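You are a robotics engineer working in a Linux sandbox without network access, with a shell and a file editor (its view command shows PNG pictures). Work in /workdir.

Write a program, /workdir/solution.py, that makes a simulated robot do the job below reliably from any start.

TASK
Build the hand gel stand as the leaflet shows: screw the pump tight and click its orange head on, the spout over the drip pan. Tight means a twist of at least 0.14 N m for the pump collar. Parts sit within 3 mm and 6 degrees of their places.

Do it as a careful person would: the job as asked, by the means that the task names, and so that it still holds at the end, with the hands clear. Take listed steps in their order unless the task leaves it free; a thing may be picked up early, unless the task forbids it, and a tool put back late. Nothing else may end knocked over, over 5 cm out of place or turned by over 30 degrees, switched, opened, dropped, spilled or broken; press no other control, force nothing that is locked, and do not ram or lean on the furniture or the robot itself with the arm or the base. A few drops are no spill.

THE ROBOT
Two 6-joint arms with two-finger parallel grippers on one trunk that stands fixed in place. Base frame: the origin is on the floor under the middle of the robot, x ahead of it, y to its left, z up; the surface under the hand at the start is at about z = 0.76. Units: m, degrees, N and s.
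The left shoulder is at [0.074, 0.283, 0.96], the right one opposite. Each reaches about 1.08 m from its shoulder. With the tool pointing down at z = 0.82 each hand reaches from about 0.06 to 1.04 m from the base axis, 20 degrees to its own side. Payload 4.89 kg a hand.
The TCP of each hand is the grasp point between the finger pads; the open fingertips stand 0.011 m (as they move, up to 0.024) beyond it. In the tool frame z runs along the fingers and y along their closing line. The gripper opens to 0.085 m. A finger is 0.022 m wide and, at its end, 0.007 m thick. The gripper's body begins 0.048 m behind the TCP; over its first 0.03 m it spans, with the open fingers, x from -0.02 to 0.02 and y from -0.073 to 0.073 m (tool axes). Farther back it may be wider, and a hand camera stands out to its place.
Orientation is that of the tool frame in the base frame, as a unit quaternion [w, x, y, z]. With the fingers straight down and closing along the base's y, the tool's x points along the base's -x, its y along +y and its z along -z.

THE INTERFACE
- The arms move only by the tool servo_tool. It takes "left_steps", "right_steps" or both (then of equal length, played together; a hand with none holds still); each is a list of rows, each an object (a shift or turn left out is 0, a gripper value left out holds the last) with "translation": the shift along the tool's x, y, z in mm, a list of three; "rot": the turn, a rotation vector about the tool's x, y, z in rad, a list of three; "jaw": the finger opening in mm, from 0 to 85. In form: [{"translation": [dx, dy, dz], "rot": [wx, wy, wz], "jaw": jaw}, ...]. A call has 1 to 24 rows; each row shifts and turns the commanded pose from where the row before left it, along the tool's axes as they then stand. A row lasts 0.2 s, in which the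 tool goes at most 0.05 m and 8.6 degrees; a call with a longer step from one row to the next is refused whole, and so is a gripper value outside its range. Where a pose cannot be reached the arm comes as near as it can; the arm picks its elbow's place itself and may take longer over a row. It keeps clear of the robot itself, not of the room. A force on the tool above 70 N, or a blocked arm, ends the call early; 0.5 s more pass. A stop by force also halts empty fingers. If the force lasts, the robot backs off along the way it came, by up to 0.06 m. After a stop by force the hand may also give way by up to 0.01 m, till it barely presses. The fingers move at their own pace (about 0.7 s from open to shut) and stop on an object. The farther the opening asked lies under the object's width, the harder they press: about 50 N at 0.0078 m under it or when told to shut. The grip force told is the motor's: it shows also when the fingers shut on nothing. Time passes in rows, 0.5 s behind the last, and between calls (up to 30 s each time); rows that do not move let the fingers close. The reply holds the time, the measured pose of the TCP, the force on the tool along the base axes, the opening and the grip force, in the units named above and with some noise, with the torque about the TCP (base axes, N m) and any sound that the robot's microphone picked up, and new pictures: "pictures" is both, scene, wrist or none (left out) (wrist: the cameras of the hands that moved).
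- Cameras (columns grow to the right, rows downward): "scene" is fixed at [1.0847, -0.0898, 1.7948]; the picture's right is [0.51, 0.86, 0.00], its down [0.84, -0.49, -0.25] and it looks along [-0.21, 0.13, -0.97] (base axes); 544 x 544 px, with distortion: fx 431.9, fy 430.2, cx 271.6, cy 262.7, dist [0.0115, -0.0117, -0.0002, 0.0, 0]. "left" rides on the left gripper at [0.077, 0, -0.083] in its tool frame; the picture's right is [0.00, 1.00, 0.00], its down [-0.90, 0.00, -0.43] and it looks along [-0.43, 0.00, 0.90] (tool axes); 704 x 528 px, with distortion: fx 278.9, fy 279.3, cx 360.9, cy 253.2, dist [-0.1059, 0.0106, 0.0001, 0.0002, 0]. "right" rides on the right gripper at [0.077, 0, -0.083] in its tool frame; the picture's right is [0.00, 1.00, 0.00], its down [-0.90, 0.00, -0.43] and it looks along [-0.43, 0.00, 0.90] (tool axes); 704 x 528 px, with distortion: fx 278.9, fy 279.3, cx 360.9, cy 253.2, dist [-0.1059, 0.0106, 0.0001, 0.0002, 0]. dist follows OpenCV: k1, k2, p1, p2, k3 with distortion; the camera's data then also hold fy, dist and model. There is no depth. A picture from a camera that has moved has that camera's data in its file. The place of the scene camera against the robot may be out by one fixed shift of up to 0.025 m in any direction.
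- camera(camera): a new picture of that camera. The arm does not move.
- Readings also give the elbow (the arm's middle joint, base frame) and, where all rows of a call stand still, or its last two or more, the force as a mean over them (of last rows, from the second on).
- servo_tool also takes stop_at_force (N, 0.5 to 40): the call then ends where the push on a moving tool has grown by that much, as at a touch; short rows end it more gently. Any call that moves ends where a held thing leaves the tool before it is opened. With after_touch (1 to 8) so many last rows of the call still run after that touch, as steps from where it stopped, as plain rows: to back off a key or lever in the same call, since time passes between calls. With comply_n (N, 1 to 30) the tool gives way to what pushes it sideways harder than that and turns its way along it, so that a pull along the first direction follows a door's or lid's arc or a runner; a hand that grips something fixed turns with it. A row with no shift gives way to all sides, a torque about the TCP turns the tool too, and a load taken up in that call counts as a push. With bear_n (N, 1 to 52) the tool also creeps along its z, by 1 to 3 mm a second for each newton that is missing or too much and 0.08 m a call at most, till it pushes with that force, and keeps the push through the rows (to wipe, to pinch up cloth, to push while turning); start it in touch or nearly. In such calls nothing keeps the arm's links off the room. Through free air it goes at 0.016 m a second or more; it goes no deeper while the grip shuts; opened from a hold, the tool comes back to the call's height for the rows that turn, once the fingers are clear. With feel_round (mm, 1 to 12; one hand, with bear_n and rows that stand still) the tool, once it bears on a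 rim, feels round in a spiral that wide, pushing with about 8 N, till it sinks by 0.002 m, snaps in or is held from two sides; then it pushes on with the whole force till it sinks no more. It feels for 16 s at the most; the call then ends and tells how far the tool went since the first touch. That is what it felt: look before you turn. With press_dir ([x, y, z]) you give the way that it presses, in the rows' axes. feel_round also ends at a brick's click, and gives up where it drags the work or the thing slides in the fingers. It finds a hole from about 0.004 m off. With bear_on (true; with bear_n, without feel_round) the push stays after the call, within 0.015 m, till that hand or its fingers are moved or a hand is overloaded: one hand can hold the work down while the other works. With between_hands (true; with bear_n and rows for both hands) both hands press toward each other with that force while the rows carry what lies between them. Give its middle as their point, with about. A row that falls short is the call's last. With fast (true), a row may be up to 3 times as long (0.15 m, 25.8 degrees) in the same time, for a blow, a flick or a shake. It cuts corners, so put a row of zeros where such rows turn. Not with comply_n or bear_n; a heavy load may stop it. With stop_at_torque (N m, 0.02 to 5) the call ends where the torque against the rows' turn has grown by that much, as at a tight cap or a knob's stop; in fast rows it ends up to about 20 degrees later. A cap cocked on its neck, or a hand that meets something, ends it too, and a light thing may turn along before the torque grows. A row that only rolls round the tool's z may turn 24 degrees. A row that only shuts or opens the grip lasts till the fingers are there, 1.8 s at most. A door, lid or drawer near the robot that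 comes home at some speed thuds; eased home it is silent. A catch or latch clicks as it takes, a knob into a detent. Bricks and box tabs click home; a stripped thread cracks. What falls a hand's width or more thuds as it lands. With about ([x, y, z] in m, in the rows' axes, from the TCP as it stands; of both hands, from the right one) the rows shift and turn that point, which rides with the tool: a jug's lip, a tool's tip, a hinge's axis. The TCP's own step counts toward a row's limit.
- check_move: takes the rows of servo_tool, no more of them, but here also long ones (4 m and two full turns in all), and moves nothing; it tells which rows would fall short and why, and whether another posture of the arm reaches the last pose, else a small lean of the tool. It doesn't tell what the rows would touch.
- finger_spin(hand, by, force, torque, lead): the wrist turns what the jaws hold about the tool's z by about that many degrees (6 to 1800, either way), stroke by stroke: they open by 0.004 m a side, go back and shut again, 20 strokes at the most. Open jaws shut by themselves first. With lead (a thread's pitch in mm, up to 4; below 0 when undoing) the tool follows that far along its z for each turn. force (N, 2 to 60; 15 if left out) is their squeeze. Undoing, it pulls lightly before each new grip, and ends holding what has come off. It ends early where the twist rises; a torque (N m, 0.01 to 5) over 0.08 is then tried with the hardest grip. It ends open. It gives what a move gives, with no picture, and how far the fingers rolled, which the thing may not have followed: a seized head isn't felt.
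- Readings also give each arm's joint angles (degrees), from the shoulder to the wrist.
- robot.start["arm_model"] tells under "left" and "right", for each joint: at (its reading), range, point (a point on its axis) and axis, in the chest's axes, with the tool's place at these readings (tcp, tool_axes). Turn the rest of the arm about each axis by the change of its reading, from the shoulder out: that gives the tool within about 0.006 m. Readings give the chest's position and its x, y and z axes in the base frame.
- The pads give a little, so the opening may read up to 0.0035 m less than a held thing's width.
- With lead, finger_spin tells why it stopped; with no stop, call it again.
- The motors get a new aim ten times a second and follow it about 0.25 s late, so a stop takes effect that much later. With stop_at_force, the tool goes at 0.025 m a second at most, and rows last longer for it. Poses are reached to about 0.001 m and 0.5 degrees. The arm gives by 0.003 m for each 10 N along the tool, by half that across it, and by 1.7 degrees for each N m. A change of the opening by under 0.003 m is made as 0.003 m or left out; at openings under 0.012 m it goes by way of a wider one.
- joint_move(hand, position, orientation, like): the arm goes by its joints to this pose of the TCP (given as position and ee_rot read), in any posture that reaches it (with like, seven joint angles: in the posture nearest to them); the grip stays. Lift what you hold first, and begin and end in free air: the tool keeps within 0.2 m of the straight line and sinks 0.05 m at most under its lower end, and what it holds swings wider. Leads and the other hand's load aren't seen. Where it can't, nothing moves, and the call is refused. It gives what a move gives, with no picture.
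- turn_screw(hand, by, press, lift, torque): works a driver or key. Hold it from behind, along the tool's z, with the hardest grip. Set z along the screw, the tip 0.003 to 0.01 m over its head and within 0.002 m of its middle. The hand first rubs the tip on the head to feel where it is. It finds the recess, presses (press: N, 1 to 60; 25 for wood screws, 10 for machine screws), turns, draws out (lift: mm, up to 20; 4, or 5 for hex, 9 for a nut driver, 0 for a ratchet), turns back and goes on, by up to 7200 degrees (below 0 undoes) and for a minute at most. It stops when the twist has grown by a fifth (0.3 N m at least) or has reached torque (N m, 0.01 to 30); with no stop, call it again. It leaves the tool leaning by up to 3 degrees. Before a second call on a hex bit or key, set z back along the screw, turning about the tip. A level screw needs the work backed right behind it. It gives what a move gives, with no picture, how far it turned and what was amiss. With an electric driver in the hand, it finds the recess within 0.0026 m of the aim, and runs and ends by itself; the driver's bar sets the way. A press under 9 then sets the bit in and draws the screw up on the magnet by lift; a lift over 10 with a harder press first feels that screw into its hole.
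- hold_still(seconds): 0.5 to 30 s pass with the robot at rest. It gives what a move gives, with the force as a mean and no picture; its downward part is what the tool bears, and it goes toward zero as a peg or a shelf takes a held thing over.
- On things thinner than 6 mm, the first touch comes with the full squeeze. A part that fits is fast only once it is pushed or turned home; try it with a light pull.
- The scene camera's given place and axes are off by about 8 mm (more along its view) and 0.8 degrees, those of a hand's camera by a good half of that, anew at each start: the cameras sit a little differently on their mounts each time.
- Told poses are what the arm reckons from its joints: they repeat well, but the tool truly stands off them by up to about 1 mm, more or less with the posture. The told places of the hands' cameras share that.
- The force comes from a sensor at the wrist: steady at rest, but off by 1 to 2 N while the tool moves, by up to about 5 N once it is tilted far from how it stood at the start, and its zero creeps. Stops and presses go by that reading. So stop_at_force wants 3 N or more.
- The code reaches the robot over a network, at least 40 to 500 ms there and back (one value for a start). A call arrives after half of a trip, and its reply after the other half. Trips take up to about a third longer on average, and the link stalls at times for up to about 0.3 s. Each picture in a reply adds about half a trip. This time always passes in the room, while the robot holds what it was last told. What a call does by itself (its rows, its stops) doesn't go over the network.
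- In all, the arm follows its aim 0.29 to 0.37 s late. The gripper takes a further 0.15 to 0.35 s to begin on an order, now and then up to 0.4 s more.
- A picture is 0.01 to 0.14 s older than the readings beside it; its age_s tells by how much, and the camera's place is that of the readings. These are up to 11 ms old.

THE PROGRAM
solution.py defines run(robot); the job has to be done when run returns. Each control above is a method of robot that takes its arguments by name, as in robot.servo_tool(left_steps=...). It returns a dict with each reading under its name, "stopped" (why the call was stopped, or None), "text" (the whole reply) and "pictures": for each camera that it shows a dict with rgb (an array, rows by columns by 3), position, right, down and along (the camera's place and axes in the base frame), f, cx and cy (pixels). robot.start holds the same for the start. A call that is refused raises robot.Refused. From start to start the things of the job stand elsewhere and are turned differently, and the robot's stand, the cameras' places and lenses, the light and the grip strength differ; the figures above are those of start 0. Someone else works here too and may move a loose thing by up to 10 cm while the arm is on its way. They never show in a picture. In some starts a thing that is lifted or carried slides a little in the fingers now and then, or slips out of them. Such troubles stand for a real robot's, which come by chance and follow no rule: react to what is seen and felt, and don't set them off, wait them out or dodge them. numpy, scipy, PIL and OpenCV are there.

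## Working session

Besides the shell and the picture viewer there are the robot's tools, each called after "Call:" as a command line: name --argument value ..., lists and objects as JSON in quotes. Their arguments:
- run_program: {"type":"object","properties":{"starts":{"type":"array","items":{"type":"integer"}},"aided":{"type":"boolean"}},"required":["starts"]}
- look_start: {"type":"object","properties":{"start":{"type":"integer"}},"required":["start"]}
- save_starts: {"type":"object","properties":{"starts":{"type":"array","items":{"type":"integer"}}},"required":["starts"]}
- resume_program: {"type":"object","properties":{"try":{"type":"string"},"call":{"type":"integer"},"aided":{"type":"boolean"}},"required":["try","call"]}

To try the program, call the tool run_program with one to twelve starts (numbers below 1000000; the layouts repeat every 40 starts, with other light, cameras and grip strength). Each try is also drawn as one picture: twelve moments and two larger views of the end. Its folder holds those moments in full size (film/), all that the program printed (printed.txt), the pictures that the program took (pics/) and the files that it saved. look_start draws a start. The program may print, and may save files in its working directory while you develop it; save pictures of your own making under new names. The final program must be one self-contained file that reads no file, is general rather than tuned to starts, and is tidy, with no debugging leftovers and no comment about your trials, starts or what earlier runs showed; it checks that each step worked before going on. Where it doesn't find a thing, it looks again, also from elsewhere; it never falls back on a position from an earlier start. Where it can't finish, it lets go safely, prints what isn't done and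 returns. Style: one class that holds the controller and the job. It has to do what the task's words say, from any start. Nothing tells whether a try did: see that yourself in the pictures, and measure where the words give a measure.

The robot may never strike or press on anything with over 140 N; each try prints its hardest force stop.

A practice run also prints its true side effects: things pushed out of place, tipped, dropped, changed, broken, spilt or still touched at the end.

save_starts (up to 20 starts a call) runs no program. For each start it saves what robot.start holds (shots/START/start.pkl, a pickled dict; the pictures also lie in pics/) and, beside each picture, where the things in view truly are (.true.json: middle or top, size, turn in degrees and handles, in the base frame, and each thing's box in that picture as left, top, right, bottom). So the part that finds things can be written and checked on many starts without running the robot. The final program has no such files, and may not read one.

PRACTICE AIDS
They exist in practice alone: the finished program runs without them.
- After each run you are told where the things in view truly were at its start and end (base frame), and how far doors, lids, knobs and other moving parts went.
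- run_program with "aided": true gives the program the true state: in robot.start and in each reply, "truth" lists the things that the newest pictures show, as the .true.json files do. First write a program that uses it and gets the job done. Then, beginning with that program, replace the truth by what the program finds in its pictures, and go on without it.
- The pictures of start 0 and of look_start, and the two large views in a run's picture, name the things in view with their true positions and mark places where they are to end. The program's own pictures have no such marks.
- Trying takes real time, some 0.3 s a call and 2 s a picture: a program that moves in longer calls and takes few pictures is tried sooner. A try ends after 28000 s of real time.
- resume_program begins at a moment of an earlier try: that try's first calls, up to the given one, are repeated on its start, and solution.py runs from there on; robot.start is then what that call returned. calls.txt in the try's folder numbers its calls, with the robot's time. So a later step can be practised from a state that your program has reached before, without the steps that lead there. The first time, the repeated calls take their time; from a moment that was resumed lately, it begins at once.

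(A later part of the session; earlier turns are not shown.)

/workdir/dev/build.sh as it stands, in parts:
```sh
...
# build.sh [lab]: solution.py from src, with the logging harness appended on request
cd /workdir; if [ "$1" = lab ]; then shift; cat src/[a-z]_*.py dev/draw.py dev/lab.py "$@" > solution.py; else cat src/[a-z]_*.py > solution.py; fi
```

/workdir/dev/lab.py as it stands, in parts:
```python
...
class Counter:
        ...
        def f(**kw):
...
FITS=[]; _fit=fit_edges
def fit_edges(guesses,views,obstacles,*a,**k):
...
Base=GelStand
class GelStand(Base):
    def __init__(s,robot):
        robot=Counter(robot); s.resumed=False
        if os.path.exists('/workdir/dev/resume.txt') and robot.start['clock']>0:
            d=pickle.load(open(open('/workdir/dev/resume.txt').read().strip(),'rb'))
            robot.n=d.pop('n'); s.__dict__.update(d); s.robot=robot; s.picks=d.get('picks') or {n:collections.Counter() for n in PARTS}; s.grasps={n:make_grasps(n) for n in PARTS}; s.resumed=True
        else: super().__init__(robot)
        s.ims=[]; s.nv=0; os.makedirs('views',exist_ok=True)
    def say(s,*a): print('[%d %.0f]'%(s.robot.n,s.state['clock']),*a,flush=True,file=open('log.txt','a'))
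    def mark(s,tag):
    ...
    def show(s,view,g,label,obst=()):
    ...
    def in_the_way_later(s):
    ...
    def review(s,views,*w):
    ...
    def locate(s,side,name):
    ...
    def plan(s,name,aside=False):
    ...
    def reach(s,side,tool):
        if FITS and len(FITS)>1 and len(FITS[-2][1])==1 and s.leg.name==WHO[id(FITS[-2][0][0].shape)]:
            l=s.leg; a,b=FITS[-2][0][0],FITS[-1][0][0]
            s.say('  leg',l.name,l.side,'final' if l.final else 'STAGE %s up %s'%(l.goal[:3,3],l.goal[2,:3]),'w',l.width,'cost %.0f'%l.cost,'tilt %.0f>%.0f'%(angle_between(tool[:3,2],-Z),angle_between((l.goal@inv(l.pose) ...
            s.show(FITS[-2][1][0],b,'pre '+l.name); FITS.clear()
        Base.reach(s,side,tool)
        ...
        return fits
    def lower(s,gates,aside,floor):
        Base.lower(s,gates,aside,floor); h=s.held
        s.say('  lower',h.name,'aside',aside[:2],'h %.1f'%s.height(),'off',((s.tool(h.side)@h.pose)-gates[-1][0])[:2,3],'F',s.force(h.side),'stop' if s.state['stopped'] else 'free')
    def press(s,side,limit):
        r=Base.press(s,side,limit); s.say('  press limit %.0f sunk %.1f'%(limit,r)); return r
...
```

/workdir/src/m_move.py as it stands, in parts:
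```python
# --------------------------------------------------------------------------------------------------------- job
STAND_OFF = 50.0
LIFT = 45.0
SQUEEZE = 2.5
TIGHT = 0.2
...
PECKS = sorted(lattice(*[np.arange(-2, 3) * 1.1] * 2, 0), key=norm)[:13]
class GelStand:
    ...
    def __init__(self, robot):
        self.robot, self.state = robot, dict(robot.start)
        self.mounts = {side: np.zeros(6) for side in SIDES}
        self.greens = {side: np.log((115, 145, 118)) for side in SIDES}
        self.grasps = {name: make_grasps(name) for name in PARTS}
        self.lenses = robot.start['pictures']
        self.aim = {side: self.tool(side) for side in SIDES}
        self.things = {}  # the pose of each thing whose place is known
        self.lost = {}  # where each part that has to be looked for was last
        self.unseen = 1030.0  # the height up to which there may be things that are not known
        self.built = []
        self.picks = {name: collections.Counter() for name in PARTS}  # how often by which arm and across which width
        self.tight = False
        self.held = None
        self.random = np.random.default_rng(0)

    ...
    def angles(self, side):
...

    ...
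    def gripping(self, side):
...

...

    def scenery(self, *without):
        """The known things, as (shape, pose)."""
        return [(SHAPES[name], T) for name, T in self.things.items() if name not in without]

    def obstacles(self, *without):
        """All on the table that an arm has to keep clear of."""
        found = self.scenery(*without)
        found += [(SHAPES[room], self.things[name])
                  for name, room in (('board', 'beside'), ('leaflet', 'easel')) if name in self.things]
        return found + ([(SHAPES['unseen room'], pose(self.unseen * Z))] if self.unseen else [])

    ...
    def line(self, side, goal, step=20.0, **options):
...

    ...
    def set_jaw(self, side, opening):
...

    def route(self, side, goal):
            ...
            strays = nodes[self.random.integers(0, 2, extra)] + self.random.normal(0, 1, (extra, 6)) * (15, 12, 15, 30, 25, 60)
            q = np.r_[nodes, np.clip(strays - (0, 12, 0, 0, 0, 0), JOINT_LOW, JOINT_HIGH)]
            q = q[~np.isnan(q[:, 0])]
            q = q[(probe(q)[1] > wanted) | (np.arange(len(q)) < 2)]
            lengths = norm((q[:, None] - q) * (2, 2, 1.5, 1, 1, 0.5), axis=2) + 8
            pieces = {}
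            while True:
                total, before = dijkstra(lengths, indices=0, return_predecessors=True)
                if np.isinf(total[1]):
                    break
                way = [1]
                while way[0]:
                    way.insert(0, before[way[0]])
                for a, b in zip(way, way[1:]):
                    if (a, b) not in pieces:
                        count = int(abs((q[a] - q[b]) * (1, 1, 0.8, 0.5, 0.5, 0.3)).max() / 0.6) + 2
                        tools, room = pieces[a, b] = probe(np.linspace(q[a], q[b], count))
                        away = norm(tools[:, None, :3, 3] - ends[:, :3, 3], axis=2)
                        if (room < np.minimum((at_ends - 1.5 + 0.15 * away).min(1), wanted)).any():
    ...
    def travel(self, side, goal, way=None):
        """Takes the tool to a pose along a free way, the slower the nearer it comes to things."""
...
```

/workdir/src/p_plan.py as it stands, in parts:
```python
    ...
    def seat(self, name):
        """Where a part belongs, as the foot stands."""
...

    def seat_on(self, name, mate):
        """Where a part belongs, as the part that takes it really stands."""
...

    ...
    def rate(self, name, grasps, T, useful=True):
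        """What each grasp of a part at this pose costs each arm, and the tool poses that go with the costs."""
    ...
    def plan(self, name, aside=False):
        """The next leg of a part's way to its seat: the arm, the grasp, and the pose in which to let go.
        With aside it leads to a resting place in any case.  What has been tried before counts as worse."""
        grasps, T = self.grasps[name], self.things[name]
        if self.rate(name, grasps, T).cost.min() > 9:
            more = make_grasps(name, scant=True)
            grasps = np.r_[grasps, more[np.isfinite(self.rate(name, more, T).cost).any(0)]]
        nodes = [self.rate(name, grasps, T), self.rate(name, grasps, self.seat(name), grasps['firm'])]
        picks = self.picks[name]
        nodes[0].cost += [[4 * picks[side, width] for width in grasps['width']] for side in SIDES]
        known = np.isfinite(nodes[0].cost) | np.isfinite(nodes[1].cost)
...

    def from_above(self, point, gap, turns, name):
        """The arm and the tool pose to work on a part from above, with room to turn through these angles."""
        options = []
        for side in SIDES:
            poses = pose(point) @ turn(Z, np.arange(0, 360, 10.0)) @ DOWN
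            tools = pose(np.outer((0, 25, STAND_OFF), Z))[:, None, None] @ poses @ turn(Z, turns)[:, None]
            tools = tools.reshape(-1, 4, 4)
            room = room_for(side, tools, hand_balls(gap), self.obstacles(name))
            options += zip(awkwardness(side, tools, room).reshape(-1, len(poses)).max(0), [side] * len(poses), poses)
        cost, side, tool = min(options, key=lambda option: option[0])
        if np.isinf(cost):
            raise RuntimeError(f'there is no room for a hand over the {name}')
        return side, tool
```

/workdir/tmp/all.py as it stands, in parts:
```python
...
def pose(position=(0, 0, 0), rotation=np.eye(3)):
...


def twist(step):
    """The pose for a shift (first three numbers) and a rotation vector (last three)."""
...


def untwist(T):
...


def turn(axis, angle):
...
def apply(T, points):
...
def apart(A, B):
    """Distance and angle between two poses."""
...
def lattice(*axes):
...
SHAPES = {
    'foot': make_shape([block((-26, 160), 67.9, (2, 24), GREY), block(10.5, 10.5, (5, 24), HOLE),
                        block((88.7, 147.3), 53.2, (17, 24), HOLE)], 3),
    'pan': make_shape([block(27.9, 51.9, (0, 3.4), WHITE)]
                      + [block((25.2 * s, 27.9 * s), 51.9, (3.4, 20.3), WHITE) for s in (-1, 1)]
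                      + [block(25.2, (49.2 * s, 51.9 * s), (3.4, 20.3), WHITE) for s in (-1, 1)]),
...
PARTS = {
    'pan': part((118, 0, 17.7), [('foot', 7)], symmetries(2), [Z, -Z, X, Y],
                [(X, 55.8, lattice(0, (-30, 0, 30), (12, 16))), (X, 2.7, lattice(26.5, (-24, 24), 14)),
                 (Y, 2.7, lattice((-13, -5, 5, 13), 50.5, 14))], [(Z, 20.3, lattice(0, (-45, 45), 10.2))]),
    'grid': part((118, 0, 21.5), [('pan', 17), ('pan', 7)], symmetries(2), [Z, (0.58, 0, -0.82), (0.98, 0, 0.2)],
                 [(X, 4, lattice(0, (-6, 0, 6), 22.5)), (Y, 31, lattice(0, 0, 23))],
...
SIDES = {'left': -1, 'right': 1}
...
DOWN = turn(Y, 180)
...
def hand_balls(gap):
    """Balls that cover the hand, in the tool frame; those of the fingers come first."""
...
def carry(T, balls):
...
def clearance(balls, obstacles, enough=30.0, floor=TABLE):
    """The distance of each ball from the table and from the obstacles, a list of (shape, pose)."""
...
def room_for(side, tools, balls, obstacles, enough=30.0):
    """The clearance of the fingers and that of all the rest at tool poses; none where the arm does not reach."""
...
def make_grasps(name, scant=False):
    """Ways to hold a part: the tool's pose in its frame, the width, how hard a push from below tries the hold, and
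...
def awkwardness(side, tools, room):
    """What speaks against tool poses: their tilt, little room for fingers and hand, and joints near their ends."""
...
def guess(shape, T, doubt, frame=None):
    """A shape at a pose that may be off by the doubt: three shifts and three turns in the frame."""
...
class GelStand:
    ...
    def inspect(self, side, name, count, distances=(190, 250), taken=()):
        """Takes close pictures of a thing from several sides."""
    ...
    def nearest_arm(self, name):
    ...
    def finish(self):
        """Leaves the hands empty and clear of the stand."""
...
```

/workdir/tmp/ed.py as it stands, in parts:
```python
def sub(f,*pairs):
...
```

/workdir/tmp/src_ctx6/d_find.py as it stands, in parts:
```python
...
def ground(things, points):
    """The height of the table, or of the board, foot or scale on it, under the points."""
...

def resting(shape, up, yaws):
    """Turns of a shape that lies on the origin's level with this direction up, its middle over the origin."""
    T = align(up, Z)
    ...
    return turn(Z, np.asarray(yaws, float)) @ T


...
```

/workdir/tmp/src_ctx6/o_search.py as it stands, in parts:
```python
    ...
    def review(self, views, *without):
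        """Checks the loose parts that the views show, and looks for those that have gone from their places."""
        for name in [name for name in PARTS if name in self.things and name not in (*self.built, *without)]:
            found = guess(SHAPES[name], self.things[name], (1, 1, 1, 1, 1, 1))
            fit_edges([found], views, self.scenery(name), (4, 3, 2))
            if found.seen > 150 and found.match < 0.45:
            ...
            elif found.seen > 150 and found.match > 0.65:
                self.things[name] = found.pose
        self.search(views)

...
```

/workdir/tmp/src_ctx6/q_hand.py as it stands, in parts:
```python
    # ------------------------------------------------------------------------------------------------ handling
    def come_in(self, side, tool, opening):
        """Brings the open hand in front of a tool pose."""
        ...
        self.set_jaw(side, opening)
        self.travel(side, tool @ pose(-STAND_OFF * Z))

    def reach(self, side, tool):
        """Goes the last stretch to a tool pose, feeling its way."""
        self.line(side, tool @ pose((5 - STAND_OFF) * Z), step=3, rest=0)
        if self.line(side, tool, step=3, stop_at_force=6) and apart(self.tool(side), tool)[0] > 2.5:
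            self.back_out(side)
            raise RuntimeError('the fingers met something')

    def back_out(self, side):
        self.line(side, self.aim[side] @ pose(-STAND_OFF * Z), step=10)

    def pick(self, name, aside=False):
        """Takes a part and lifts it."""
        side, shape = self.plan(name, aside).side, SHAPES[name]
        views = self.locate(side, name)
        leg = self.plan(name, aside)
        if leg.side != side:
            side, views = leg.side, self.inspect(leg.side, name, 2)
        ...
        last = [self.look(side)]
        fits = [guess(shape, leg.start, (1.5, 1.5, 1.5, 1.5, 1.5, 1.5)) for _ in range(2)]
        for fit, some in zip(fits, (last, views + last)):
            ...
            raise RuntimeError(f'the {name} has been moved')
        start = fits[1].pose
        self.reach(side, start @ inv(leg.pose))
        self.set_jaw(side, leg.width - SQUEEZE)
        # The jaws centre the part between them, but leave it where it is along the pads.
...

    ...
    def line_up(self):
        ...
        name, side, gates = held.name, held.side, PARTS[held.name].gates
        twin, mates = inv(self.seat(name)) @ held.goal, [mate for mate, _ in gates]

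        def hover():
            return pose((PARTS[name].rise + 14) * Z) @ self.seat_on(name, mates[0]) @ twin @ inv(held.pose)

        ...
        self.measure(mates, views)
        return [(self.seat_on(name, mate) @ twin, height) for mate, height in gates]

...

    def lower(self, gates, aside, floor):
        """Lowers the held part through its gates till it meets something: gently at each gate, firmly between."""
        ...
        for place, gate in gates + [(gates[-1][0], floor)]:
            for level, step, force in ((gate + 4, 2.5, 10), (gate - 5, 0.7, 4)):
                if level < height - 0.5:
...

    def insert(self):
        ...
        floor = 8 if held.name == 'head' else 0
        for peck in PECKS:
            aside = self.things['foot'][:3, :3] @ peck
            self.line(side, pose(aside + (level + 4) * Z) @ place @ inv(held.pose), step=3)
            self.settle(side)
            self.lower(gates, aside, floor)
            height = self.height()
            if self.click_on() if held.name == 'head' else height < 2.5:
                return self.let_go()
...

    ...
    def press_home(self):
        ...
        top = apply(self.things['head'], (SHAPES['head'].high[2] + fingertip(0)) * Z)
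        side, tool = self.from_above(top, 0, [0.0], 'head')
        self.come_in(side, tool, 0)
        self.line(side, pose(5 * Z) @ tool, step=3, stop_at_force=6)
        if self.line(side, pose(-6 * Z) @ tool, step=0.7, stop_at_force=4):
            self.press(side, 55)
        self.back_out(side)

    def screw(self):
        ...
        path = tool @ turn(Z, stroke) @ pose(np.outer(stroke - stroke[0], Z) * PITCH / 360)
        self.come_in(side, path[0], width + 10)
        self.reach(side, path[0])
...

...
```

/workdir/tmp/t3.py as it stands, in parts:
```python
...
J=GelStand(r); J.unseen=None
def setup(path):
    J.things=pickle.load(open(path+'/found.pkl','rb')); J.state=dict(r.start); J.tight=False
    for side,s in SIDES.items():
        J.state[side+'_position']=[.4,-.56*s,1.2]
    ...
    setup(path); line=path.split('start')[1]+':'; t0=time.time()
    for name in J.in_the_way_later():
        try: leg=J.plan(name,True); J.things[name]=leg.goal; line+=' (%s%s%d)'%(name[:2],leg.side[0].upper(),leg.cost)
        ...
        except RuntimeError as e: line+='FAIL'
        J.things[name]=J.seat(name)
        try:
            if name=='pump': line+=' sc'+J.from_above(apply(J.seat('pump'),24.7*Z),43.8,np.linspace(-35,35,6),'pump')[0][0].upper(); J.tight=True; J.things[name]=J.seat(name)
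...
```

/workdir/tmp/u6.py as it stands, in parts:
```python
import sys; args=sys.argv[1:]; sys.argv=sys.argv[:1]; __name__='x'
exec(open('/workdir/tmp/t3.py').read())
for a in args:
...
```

View /workdir/runs/041_start1/back.png

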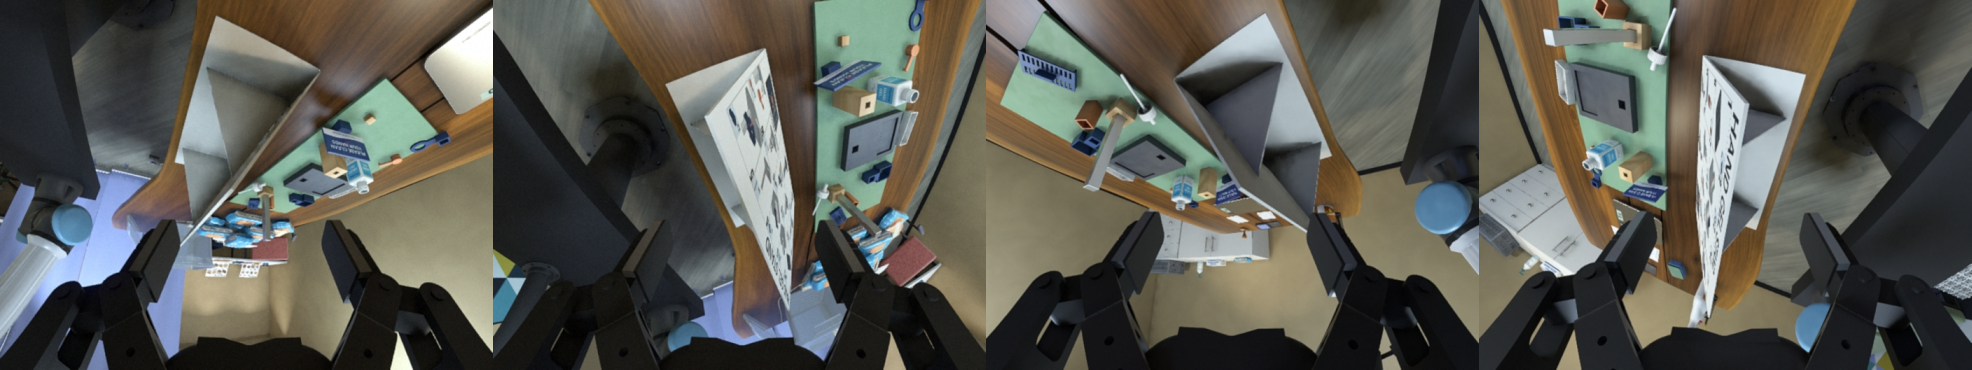

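```bash
cd /workdir
python - <<'E'
exec(open('/workdir/tmp/ed.py').read())
s=open('/workdir/src/p_plan.py').read()
a=s.index("    def from_above(")
s=s[:a]+'''    def easiest(self, tools, gap, name):
        """Of several ways to work on a thing, each a column of tool poses, the easiest: the arm and its first pose."""
        options, flat = [], tools.reshape(-1, 4, 4)
        for side in SIDES:
            costs = awkwardness(side, flat, room_for(side, flat, hand_balls(gap), self.obstacles(name)))
            options += [(cost, side, tool) for cost, tool in zip(costs.reshape(tools.shape[:2]).max(0), tools[0])]
        cost, side, tool = min(options, key=lambda option: option[0])
        if np.isinf(cost):
            raise RuntimeError(f'there is no room for a hand at the {name}')
        return side, tool

    def from_above(self, point, gap, turns, name):
        """The arm and the tool pose to work on a part from above, with room to turn through these angles."""
        ways = twist(lattice(0, 0, (0, -CLOSE_OFF), 0, 0, [0, *turns]))
        return self.easiest(pose(point) @ turn(Z, np.arange(0, 360, 10.0)) @ DOWN @ ways[:, None], gap, name)

    def hindrance(self, name, grasps, changes):
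        """What it would cost to take a part and to fit it if things stood otherwise or, for None, were gone."""
        now = self.things
        self.things = {other: T for other, T in {**now, **changes}.items() if T is not None}
        cost = self.rate(name, grasps, now[name]).cost.min()
        cost += self.rate(name, grasps, self.seat(name), grasps['firm']).cost.min()
        self.things = now
        return cost

    def obstruction(self, name):
        """What stands most in the way of a part and can be moved; for the leaflet also how far to slide it."""
        grasps = np.r_[self.grasps[name], make_grasps(name, scant=True)]
        ends = np.array([self.things[name], self.seat(name)])[:, :3, 3]
        away = {other: norm(ends - self.things[other][:3, 3], axis=1).min() for other in self.loose() if other != name}
        near = [other for other in sorted(away, key=away.get) if away[other] < 180]
        for other in sorted(near + ['leaflet'], key=lambda other: self.hindrance(name, grasps, {other: None})):
            if other == 'leaflet':
                beside, costs = [(SHAPES['beside'], self.things['board'])], {}
                for way in range(-270, 271, 45):
                    T = self.leaflet_slid(way)
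                    if clearance(carry(T, SHAPES['leaflet'].balls), beside, floor=0).min() > 20:
                        costs[way] = self.hindrance(name, grasps, {other: T}) + abs(way) / 100
                if np.isfinite(min(costs.values(), default=np.inf)) and (way := min(costs, key=costs.get)):
                    return other, way
            elif self.plan(other, aside=True):
                return other, None
        raise RuntimeError(f'there is no way to take the {name} and fit it')

    def leaflet_slid(self, way):
        return pose(way * self.things['board'][:3, 1]) @ self.things['leaflet']
'''
open('/workdir/src/p_plan.py','w').write(s)
sub('p_plan.py',
 "        if np.isinf(total[1]):\n            raise RuntimeError(f'there is no way to take the {name} and fit it')\n","        if np.isinf(total[1]):\n            return None\n",
 "the arm, the grasp, and the pose in which to let go.\n","the arm, the grasp, and the pose in which to let go; or None.\n")
sub('m_move.py',
 "STAND_OFF = 50.0\n","STAND_OFF = 50.0\nCLOSE_OFF = 30.0\n",
 "        found += [(SHAPES[room], self.things[name])\n                  for name, room in (('board', 'beside'), ('leaflet', 'easel')) if name in self.things]\n",
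 "        found += [(SHAPES[room], self.things[name]) for name, room in (('board', 'beside'), ('leaflet', 'easel'))\n                  if name in self.things and name not in without]\n",
 "        self.tight = False\n","        self.slid = 0.0  # how far the leaflet has been slid out of the way\n        self.tight = False\n",
 "    def scenery(self","    def loose(self):\n        return [name for name in PARTS if name in self.things and name not in self.built]\n\n    def scenery(self")
sub('o_search.py',
 "[name for name in PARTS if name in self.things and name not in (*self.built, *without)]","[name for name in self.loose() if name not in without]",
 """            found = guess(SHAPES[name], self.things[name], (1, 1, 1, 1, 1, 1))
""","""            found = guess(SHAPES[name], self.things[name], (1, 1, 1, 1, 1, 1))
""",
 """                self.things[name] = found.pose
                self.review(views, name)""","""                self.things[name] = grounded(found.shape, found.pose, self.things)
                self.review(views, name)""")
sub('d_find.py',
 "def resting(shape, up, yaws):",'''def grounded(shape, T, things):
    """The pose set down on the ground, if it is nearly there."""
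    points = apply(T, shape.edge)
    gap = np.percentile(points[:, 2] - ground(things, points), 1)
    return pose(-gap * Z) @ T if abs(gap) < 4 else T


def resting(shape, up, yaws):''')
sub('q_hand.py',
 """    def come_in(self, side, tool, opening):""","""    def come_in(self, side, tool, opening, distance=STAND_OFF):""",
 "self.travel(side, tool @ pose(-STAND_OFF * Z))","self.travel(side, tool @ pose(-distance * Z))",
 """        self.line(side, tool @ pose((5 - STAND_OFF) * Z), step=3, rest=0)
        if self.line(side, tool, step=3, stop_at_force=6) and apart(self.tool(side), tool)[0] > 2.5:
            self.back_out(side)
""","""        distance = apart(self.aim[side], tool)[0]
        self.line(side, tool @ pose((5 - distance) * Z), step=3, rest=0)
        stopped = self.line(side, tool, step=3, stop_at_force=6)
        if stopped and (short := apart(self.tool(side), tool)[0]) > 2.5:
            self.back_out(side, distance - short)
""",
 """    def back_out(self, side):
        self.line(side, self.aim[side] @ pose(-STAND_OFF * Z), step=10)
""","""    def back_out(self, side, distance=STAND_OFF):
        self.line(side, self.aim[side] @ pose(-distance * Z), step=10)

    def make_room(self, name):
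        other, way = self.obstruction(name)
        if other == 'leaflet':
            self.slide_leaflet(way)
        else:
            self.put_aside(other)

    def measure_leaflet(self, side):
        T = self.things['leaflet']
        found = guess(SHAPES['leaflet'], T, (8, 8, 0.5, 0.2, 0.2, 2), pose(T[:3, 3]))
        fit_edges([found], self.inspect(side, 'leaflet', 2, (330,)), self.scenery('leaflet'), (10, 6, 4, 3))
        if found.match < 0.4:
            raise RuntimeError('the leaflet is not where it should be')
        self.things['leaflet'] = found.pose

    def slide_leaflet(self, way):
        \"\"\"Takes the leaflet's stand by its top edge and slides it along the board, which gives an elbow room.\"\"\"
        swept = [(SHAPES['easel'], self.leaflet_slid(some)) for some in (0, way)]
        for name in self.loose():
            if clearance(carry(self.things[name], SHAPES[name].balls), swept, floor=0).min() < 8:
                self.put_aside(name)
        self.measure_leaflet('left' if self.things['leaflet'][1, 3] > 0 else 'right')
        grips = twist(lattice(0, (-40, 0, 40), SHAPES['leaflet'].high[2], 0, 0, (-90, 90))) @ DOWN
        stands = np.array([self.leaflet_slid(some) for some in np.linspace(0, way, 5)])
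        side, tool = self.easiest(np.concatenate([stands[:, None] @ grips @ pose(-back * Z) for back in (0, STAND_OFF)]),
                                  30, 'leaflet')
        self.come_in(side, tool, 30)
        self.reach(side, tool)
        self.set_jaw(side, 0)
        if self.gripping(side):
            along = self.things['board'][:3, 1]
            self.line(side, pose(way * along) @ tool, step=5, stop_at_force=20)
            gone = (self.tool(side) - tool)[:3, 3] @ along
            self.things['leaflet'], self.slid = self.leaflet_slid(gone), self.slid + gone
        self.set_jaw(side, 30)
        self.back_out(side)
        self.measure_leaflet(side)
""",
 """        side, shape = self.plan(name, aside).side, SHAPES[name]
        views = self.locate(side, name)
        leg = self.plan(name, aside)
""","""        leg, shape = self.plan(name, aside), SHAPES[name]
        side = leg.side if leg else self.nearest_arm(name)
        views = self.locate(side, name)
        leg = self.plan(name, aside)
        if not leg:
            self.make_room(name)
            raise RuntimeError(f'room had to be made for the {name}')
""",
 "(1.5, 1.5, 1.5, 1.5, 1.5, 1.5)","(1.5, 1.5, 0.4, 1.5, 1.5, 1.5)",
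 "        start = fits[1].pose\n","        start = fits[1].pose\n        self.picks[name][side, leg.width] += 1\n",
 "        twin, mates = inv(self.seat(name)) @ held.goal, [mate for mate, _ in gates]\n","        mates = [mate for mate, _ in gates]\n",
 "self.seat_on(name, mates[0]) @ twin @ inv(held.pose)","self.seat_on(name, mates[0]) @ inv(held.pose)",
 "(self.seat_on(name, mate) @ twin, height)","(self.seat_on(name, mate), height)",
 "    def lower(self, gates, aside, floor):","    def lower(self, gates, aside, floor, push):",
 "((gate + 4, 2.5, 10), (gate - 5, 0.7, 4))","((gate + 4, 2.5, max(push, 10)), (gate - 5, 0.7, push))",
 "        for peck in PECKS:\n","        for count, peck in enumerate(PECKS):\n",
 "self.lower(gates, aside, floor)","self.lower(gates, aside, floor, PARTS[held.name].push + count / 3)",
 "else height < 2.5:","else height < 3.5:",
 """        self.come_in(side, tool, 0)
""","""        self.come_in(side, tool, 0, CLOSE_OFF)
""",
 """            self.press(side, 55)
        self.back_out(side)""","""            self.press(side, 55)
        self.back_out(side, CLOSE_OFF)""",
 "self.from_above(top, 0, [0.0], 'head')","self.from_above(top, 0, [], 'head')",
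 "self.come_in(side, path[0], width + 10)","self.come_in(side, path[0], width + 10, CLOSE_OFF)",
 """        self.back_out(side)
        if not self.tight:""","""        self.back_out(side, CLOSE_OFF)
        if not self.tight:""")
sub('dev/lab.py',"def lower(s,gates,aside,floor):\n        Base.lower(s,gates,aside,floor)","def lower(s,gates,aside,floor,*a):\n        Base.lower(s,gates,aside,floor,*a)",
 "if FITS and len(FITS)>1 and len(FITS[-2][1])==1 and s.leg.name","if FITS and len(FITS)>1 and len(FITS[-2][1])==1 and getattr(s,'leg',0) and s.leg.name",
 "    def press(s,side,limit):","""    def slide_leaflet(s,way):
        s.say('SLIDE',way); Base.slide_leaflet(s,way); s.say('  slid',round(s.slid))
    def measure_leaflet(s,side):
        T=s.things['leaflet']
        try: Base.measure_leaflet(s,side)
        finally: g=FITS[-1][0][0]; s.say('  leaflet %.2f/%d'%(g.match,g.seen),g.pose[:3,3],untwist(inv(T)@g.pose)); s.show(FITS[-1][1][0],g,'leaflet')
    def put_aside(s,name):
        s.mark('aside '+name)
        try: return Base.put_aside(s,name)
        except RuntimeError as e: s.say('TROUBLE',e,[f.name for f in traceback.extract_tb(e.__traceback__)][1:]); raise
    def press(s,side,limit):""",
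 "s.picks=d.get('picks') or {n:collections.Counter() for n in PARTS}; ","")
E
python - <<'E'
s=open('/workdir/tmp/t3.py').read()
a=s.index("    for name in J.in_the_way_later():"); b=s.index("        J.things[name]=J.seat(name)\n        try:")
s=s[:a]+'''    def plan(name,aside=False):
        global line
        for _ in range(3):
            if leg:=J.plan(name,aside): return leg
            o,w=J.obstruction(name); line+='[%s %s]'%(o[:2],w)
            if w:
                sw=[(SHAPES['easel'],J.leaflet_slid(x)) for x in (0,w)]
                for n in J.loose():
                    if clearance(carry(J.things[n],SHAPES[n].balls),sw,floor=0).min()<8: line+='[%s]'%n[:2]; J.things[n]=plan(n,True).goal
                J.things['leaflet']=J.leaflet_slid(w)
            else: J.things[o]=J.plan(o,True).goal
        raise RuntimeError
    for name in J.in_the_way_later():
        try: leg=plan(name,True); J.things[name]=leg.goal; line+=' (%s%s%d)'%(name[:2],leg.side[0].upper(),leg.cost)
        except RuntimeError: line+=' (%sfail)'%name[:2]
    for name in PARTS:
        line+=' '+name[:2]
        try:
            for k in range(4):
                leg=plan(name); J.things[name]=leg.goal
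                line+='%s%s%d'%('>' if k else '',leg.side[0].upper(),leg.cost)
                if leg.final: break
        except RuntimeError as e: line+='FAIL'
        J.built.append(name)
'''+s[b:]
s=s.replace("J.tight=False\n","J.tight=False; J.built=[]\n",1)
open('/workdir/tmp/t3.py','w').write(s)
E
bash tmp/plan_all.sh 1 10 11 12 14 28 39 26
```

```text
rss 186
rss 210
1: pa[le -225]L25>L12 grR21>L12 poR9 crR26>R16 slR15 boL11 riL25>L15 puR25>R16 scL heL15 TOPFAIL siL10 15s
10:[le -90] (riL24) paR11 grR10 poR9 crR16 slR14 boL11 riR15 puL17 scR heL12 prR siL9 12s
11:[le 135][pu] (heR26) paR14 grR10 poR9 crR13 slR14 boL11 riL15 puR15 scR heR13 prR siL9 14s
12:[le -225] (heL27) paL14 grR14 poL9 crR24>L13 slR15 boL11 riL16 puL15 scL heL13 prL siL9 11s
14:[le 135][si] (heR28) paR12 grR10 poR9 crR13 slR16 boR11 riL15 puR17 scR heR13 prR siR24>R15 15s
26: paR25>L15 grL13 poL9 crR24>L15 slR14 boL11 riL15 puL25>L15 scL heL14 prL siR31>R21 11s
28:[le 90] (crR22) paR13 grR10 poR9 crL14 slR15 boL11 riL16 puR16 scL heL27>L12 prL siL9 17s
39:[le -90][si] (heL25) paR12 grR10 poR9 crR23>R13 slR14 boR24>R15 riL15 puR27>R15 scR heL13 prR siL17 17s
```

```bash
cd /workdir; for k in 8 21 25 2; do echo "== $k"; grep -n "left the tool\|thud" -B2 runs/035_start$k/moves.txt | cut -c1-150 | head -14; done; grep -h "CHECK head\|CHECK pump\|CHECK sign" runs/035_*/log.txt runs/034*/log.txt | awk '{$1="";$2=""; print}' | sort | tr '\n' ';' | sed 's/CHECK//g; s/  */ /g'; echo; grep -h "hold" runs/035_*/log.txt | python -c "
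import sys,re,numpy as np
for l in sys.stdin:
    m=re.findall(r'\| (\S+)/\d+ \[(.*?)\]',l)
    if len(m)==2:
        a,b=[(float(x[0]),np.array(x[1].split(),float)) for x in m]
        if b[0]>a[0]+.08 or max(a[0],b[0])<.55: print(l.strip()[:150])
" | head -20
```

```text
== 8
207-296 709.7 r 18 line reach [ 727.7 -298.5  803.3] gap 41.3/0 F [-0.8  1.3  0.5] M -0.20 -0.11 0.10  
208-297 711.6 r 3 set_jaw pick [ 727.7 -298.5  803.4] gap 30.0/20 F [-0.7  1.3  0.5] M -0.18 -0.10 0.09  
209:298 713.0 r 11 line pick [ 727.3 -298.6  828.5] gap 27.6/0 F [-1.1  1.6 -0.2] M -0.19 -0.09 0.09 stopped in row 5 (right hand): the held thing lef
== 21
184-263 631.4 r 3 set_jaw pick [818.6 147.2 801.8] gap 30.0/18 F [ 0.2 -0.   0.3] M -0.01 0.09 0.01  
185-264 634.3 r 11 line pick [818.  146.9 846.1] gap 30.0/18 F [ 0.5 -0.1 -1. ] M 0.01 0.03 0.00  
186:266 636.5 r 24 travel photograph [830.9  81.4 865.9] gap 26.4/0 F [ 0.   0.8 -0.1] M -0.13 0.03 -0.04 stopped in row 7 (right hand): the held thin
== 25
63-97 296.7 r 19 line reach [ 726.7 -294.   813.2] gap 16.6/0 F [ 0.7 -0.2 -1.1] M 0.04 0.19 -0.02  
64-98 298.8 r 3 set_jaw pick [ 726.8 -294.   813.3] gap 4.8/33 F [ 0.6  0.  -1.1] M 0.00 0.19 -0.02  
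65:99 301.4 r 11 line pick [ 726.6 -294.1  857.6] gap 0.0/29 F [ 0.7 -0.1 -1.1] M 0.04 0.20 -0.03 stopped in row 10 (right hand): the held thing left 
--
87-130 390.1 r 3 set_jaw pick [ 727.6 -292.6  813.5] gap 4.8/34 F [ 0.7 -0.1 -0.7] M 0.03 0.19 -0.01  
88-131 393.3 r 11 line pick [ 727.4 -292.6  858.3] gap 4.8/33 F [ 0.5 -0.  -1.1] M 0.02 0.15 -0.03  
89:133 397.5 r 23 travel photograph [ 800.5 -250.  1000.9] gap 0.0/29 F [ 0.2  0.  -1.5] M 0.03 0.09 -0.03 stopped in row 13 (right hand): the held th
--
111-164 491.1 r 3 set_jaw pick [ 761.2 -275.   813.7] gap 4.8/33 F [ 0.6 -0.2 -0.9] M 0.00 0.15 -0.03  
112-165 494.4 r 11 line pick [ 761.3 -274.8  858.6] gap 4.8/33 F [ 0.5  0.3 -1. ] M -0.08 0.17 -0.02  
113:167 497.2 r 22 travel photograph [ 796.1 -253.5  911.2] gap 0.0/29 F [ 0.4 -0.3 -0.8] M 0.02 0.10 -0.04 stopped in row 6 (right hand): the held th
== 2
47-72 227.8 r 2 line reach [ 955.1 -178.3  837.1] gap 76.4/0 F [1.  0.6 0. ] M -0.08 0.15 -0.02  
48-73 232.5 r 19 line reach [ 959.4 -178.9  792.3] gap 76.4/0 F [0.6 0.2 0.8] M 0.01 0.13 -0.03  
49:74 235.5 r 3 set_jaw pick [ 959.4 -179.5  796.1] gap 62.0/1 F [-0.5 -0.6  4.9] M 0.00 0.16 0.02 stopped in row 3 (right hand): the held thing left 
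 head True [ 0.9 -0.2 0.9]; head True [ 0.9 -0.3 0.3]; head True [ 1. -0.1 0.4]; head True [ 1. -0.3 1. ]; head True [ 1.3 -0.1 1.1]; head True [ 1.5 -0.6 1. ]; head True [1.1 0.4 0.8]; head True [1.8 0.5 0.6]; pump True [ 0.5 -0. 0.2]; pump True [ 0.5 -0.3 0.2]; pump True [ 1.6 -0.1 0.1]; pump True [ 1.7 -0.3 0.1]; pump True [0.2 0.1 0.2]; pump True [0.5 0.1 0.3]; pump True [0.6 0.2 0.1]; pump True [0.6 0.7 0.2]; pump True [0.8 0.1 0.2]; pump True [1.3 0.1 0.2]; pump True [1.5 0.3 0.1]; pump True [1.7 0.2 0.2]; pump True [1.8 0.2 0.2]; pump True [1.8 0.5 0.3]; pump True [2.4 0.3 0.2]; pump True [2.4 0.3 0.2]; sign True [ 0.3 -0. 0.5]; sign True [ 0.5 -0.3 0.3]; sign True [ 0.6 -0.1 0.4]; sign True [ 0.7 -0.1 0.4]; sign True [0.2 0.6 0.2]; sign True [0.5 0.1 0.4];
[161 452]   hold post gap 20.1/19 | 0.70/140 [-0.2  0.1 -0.1  0.4  0.2  0.3] | 0.87/144 [-2.3  0.3  2.3  0.6  2.5  0.5] err[-1.7 -0.5  0.9]
[165 458]   hold post gap 20.1/19 | 0.71/143 [-0.1  0.1 -0.   0.1 -2.2  0. ] | 0.86/137 [ 0.5 -0.   1.2 -0.  -2.1  0.2] err[ 1.1 -0.4 -0.9]
[130 337]   hold post gap 20.0/18 | 0.66/160 [-0.4  0.5 -0.2  0.2  0.5  0.2] | 0.85/163 [-1.5  0.6  3.1  0.3  2.4 -0. ] err[-3.2  0.4  1.9]
[134 342]   hold post gap 20.0/18 | 0.67/168 [-0.1  0.6 -0.   0.1 -1.1 -0.2] | 0.89/164 [ 0.1  0.5  1.6 -0.1 -2.2  0. ] err[ 0.4  0.6 -0.5]
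[225 568]   hold bottle gap 48.0/19 | 0.63/398 [-0.4 -0.3 -0.1  0.1 -0.7  0. ] | 0.78/404 [-1.5 -0.3 -0.1  0.  -0.1  0.1] err[0.1 0.5 0.3]
[132 334]   hold post gap 19.9/19 | 0.78/154 [-0.2  0.5 -0.  -0.1  0.3  0.5] | 0.87/157 [-2.3  0.6  1.2  0.2  2.5  0.6] err[-0.7 -0.4  0.2]
[136 339]   hold post gap 19.9/19 | 0.81/164 [ 0.   0.3  0.  -0.2 -1.7 -0.5] | 0.93/161 [ 0.8  0.2  1.  -0.2 -2.   0. ] err[ 1.7  0.1 -0.9]
[194 476]   hold sleeve gap 27.7/19 | 0.69/79 [ 0.   0.4 -0.1 -0.5  0.2  0.4] | 0.77/128 [  4.6  -0.1  -2.5  -1.7 -10.1   0.9] err[ 1.1 -0.3 -0.9]
[139 369]   hold grid gap 4.8/34 | 0.48/733 [ 0.3  0.1  0.1  0.4 -1.4 -0.1] | 0.74/718 [-0.9  0.   0.   0.3 -0.8 -0.1] err[-0.8  1.1 -0.3]
[165 427]   hold post gap 20.1/17 | 0.59/166 [ 0.1  0.4  0.1 -0.1 -0.2  0.6] | 0.87/159 [-2.7  1.   3.1  0.5  0.9  0.1] err[-0.4  1.2  0.2]
[169 432]   hold post gap 20.1/18 | 0.75/158 [ 0.1  0.4  0.1  0.  -0.4 -0.5] | 0.90/155 [ 1.   0.4  1.4  0.1 -0.8  0.1] err[-0.5  0.8 -1.2]
[428 1037]   hold pump gap 33.6/17 | 0.68/216 [-0.7 -0.1 -0.4  0.  -0.8 -0.1] | 0.79/216 [-2.3 -0.1  0.3  0.2  0.5  0. ] err[ 0.   0.1 -1.5]
[193 534]   hold post gap 20.0/19 | 0.74/150 [-0.5  0.6 -0.2  0.2  1.1  0.2] | 0.87/157 [-1.7  0.7  2.7  0.3  2.6  0.3] err[-2.5 -0.   0.9]
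[197 540]   hold post gap 20.0/19 | 0.80/166 [-0.1  0.5 -0.1  0.1 -1.7 -0.8] | 0.89/163 [ 1.3  0.3  1.3  0.1 -2.2  0.1] err[ 0.1  0.1 -0.9]
[106 276]   hold grid gap 4.8/44 | 0.57/675 [ 0.4  0.1  0.5 -0.  -0.3 -0. ] | 0.76/697 [-0.4  0.4  3.1 -0.2 -0.3 -0.1] err[1.4 1.1 0.1]
[112 288]   hold grid gap 4.8/44 | 0.60/675 [-0.4 -0.  -0.7 -0.  -0.1  0.1] | 0.68/673 [-0.9 -0.1 -1.4 -0.1  1.2  0.1] err[-0.2  1.2  0.6]
[138 346]   hold post gap 19.9/18 | 0.72/156 [-0.2  0.7 -0.1  0.4  0.2  0.3] | 0.83/163 [-2.2  0.8  1.1  0.7  2.5  0.4] err[-0.8  0.6 -0. ]
[143 353]   hold post gap 19.9/18 | 0.75/154 [-0.  -0.1  0.  -0.1  0.3 -0.1] | 0.84/155 [ 0.7 -0.   0.8  0.  -2.1  0.1] err[ 1.4  1.4 -0.3]
[304 734]   hold ring gap 30.0/18 | 0.60/346 [-0.4  0.5 -0.3 -0.4  2.   0.3] | 0.80/374 [-2.2  0.4  1.  -0.8  3.  -0.2] err[0.8 0.8 0.1]
[569 1317]   hold sign gap 30.0/18 | 0.71/586 [ 0.1 -0.3  0.4 -0.   1.1 -0.1] | 0.84/586 [ 0.6 -0.3  0.3 -0.2  0.5 -0.1] err[ 0.3  0.9 -0.1]grep: runs/034*/log.txt: No such file or directory
```

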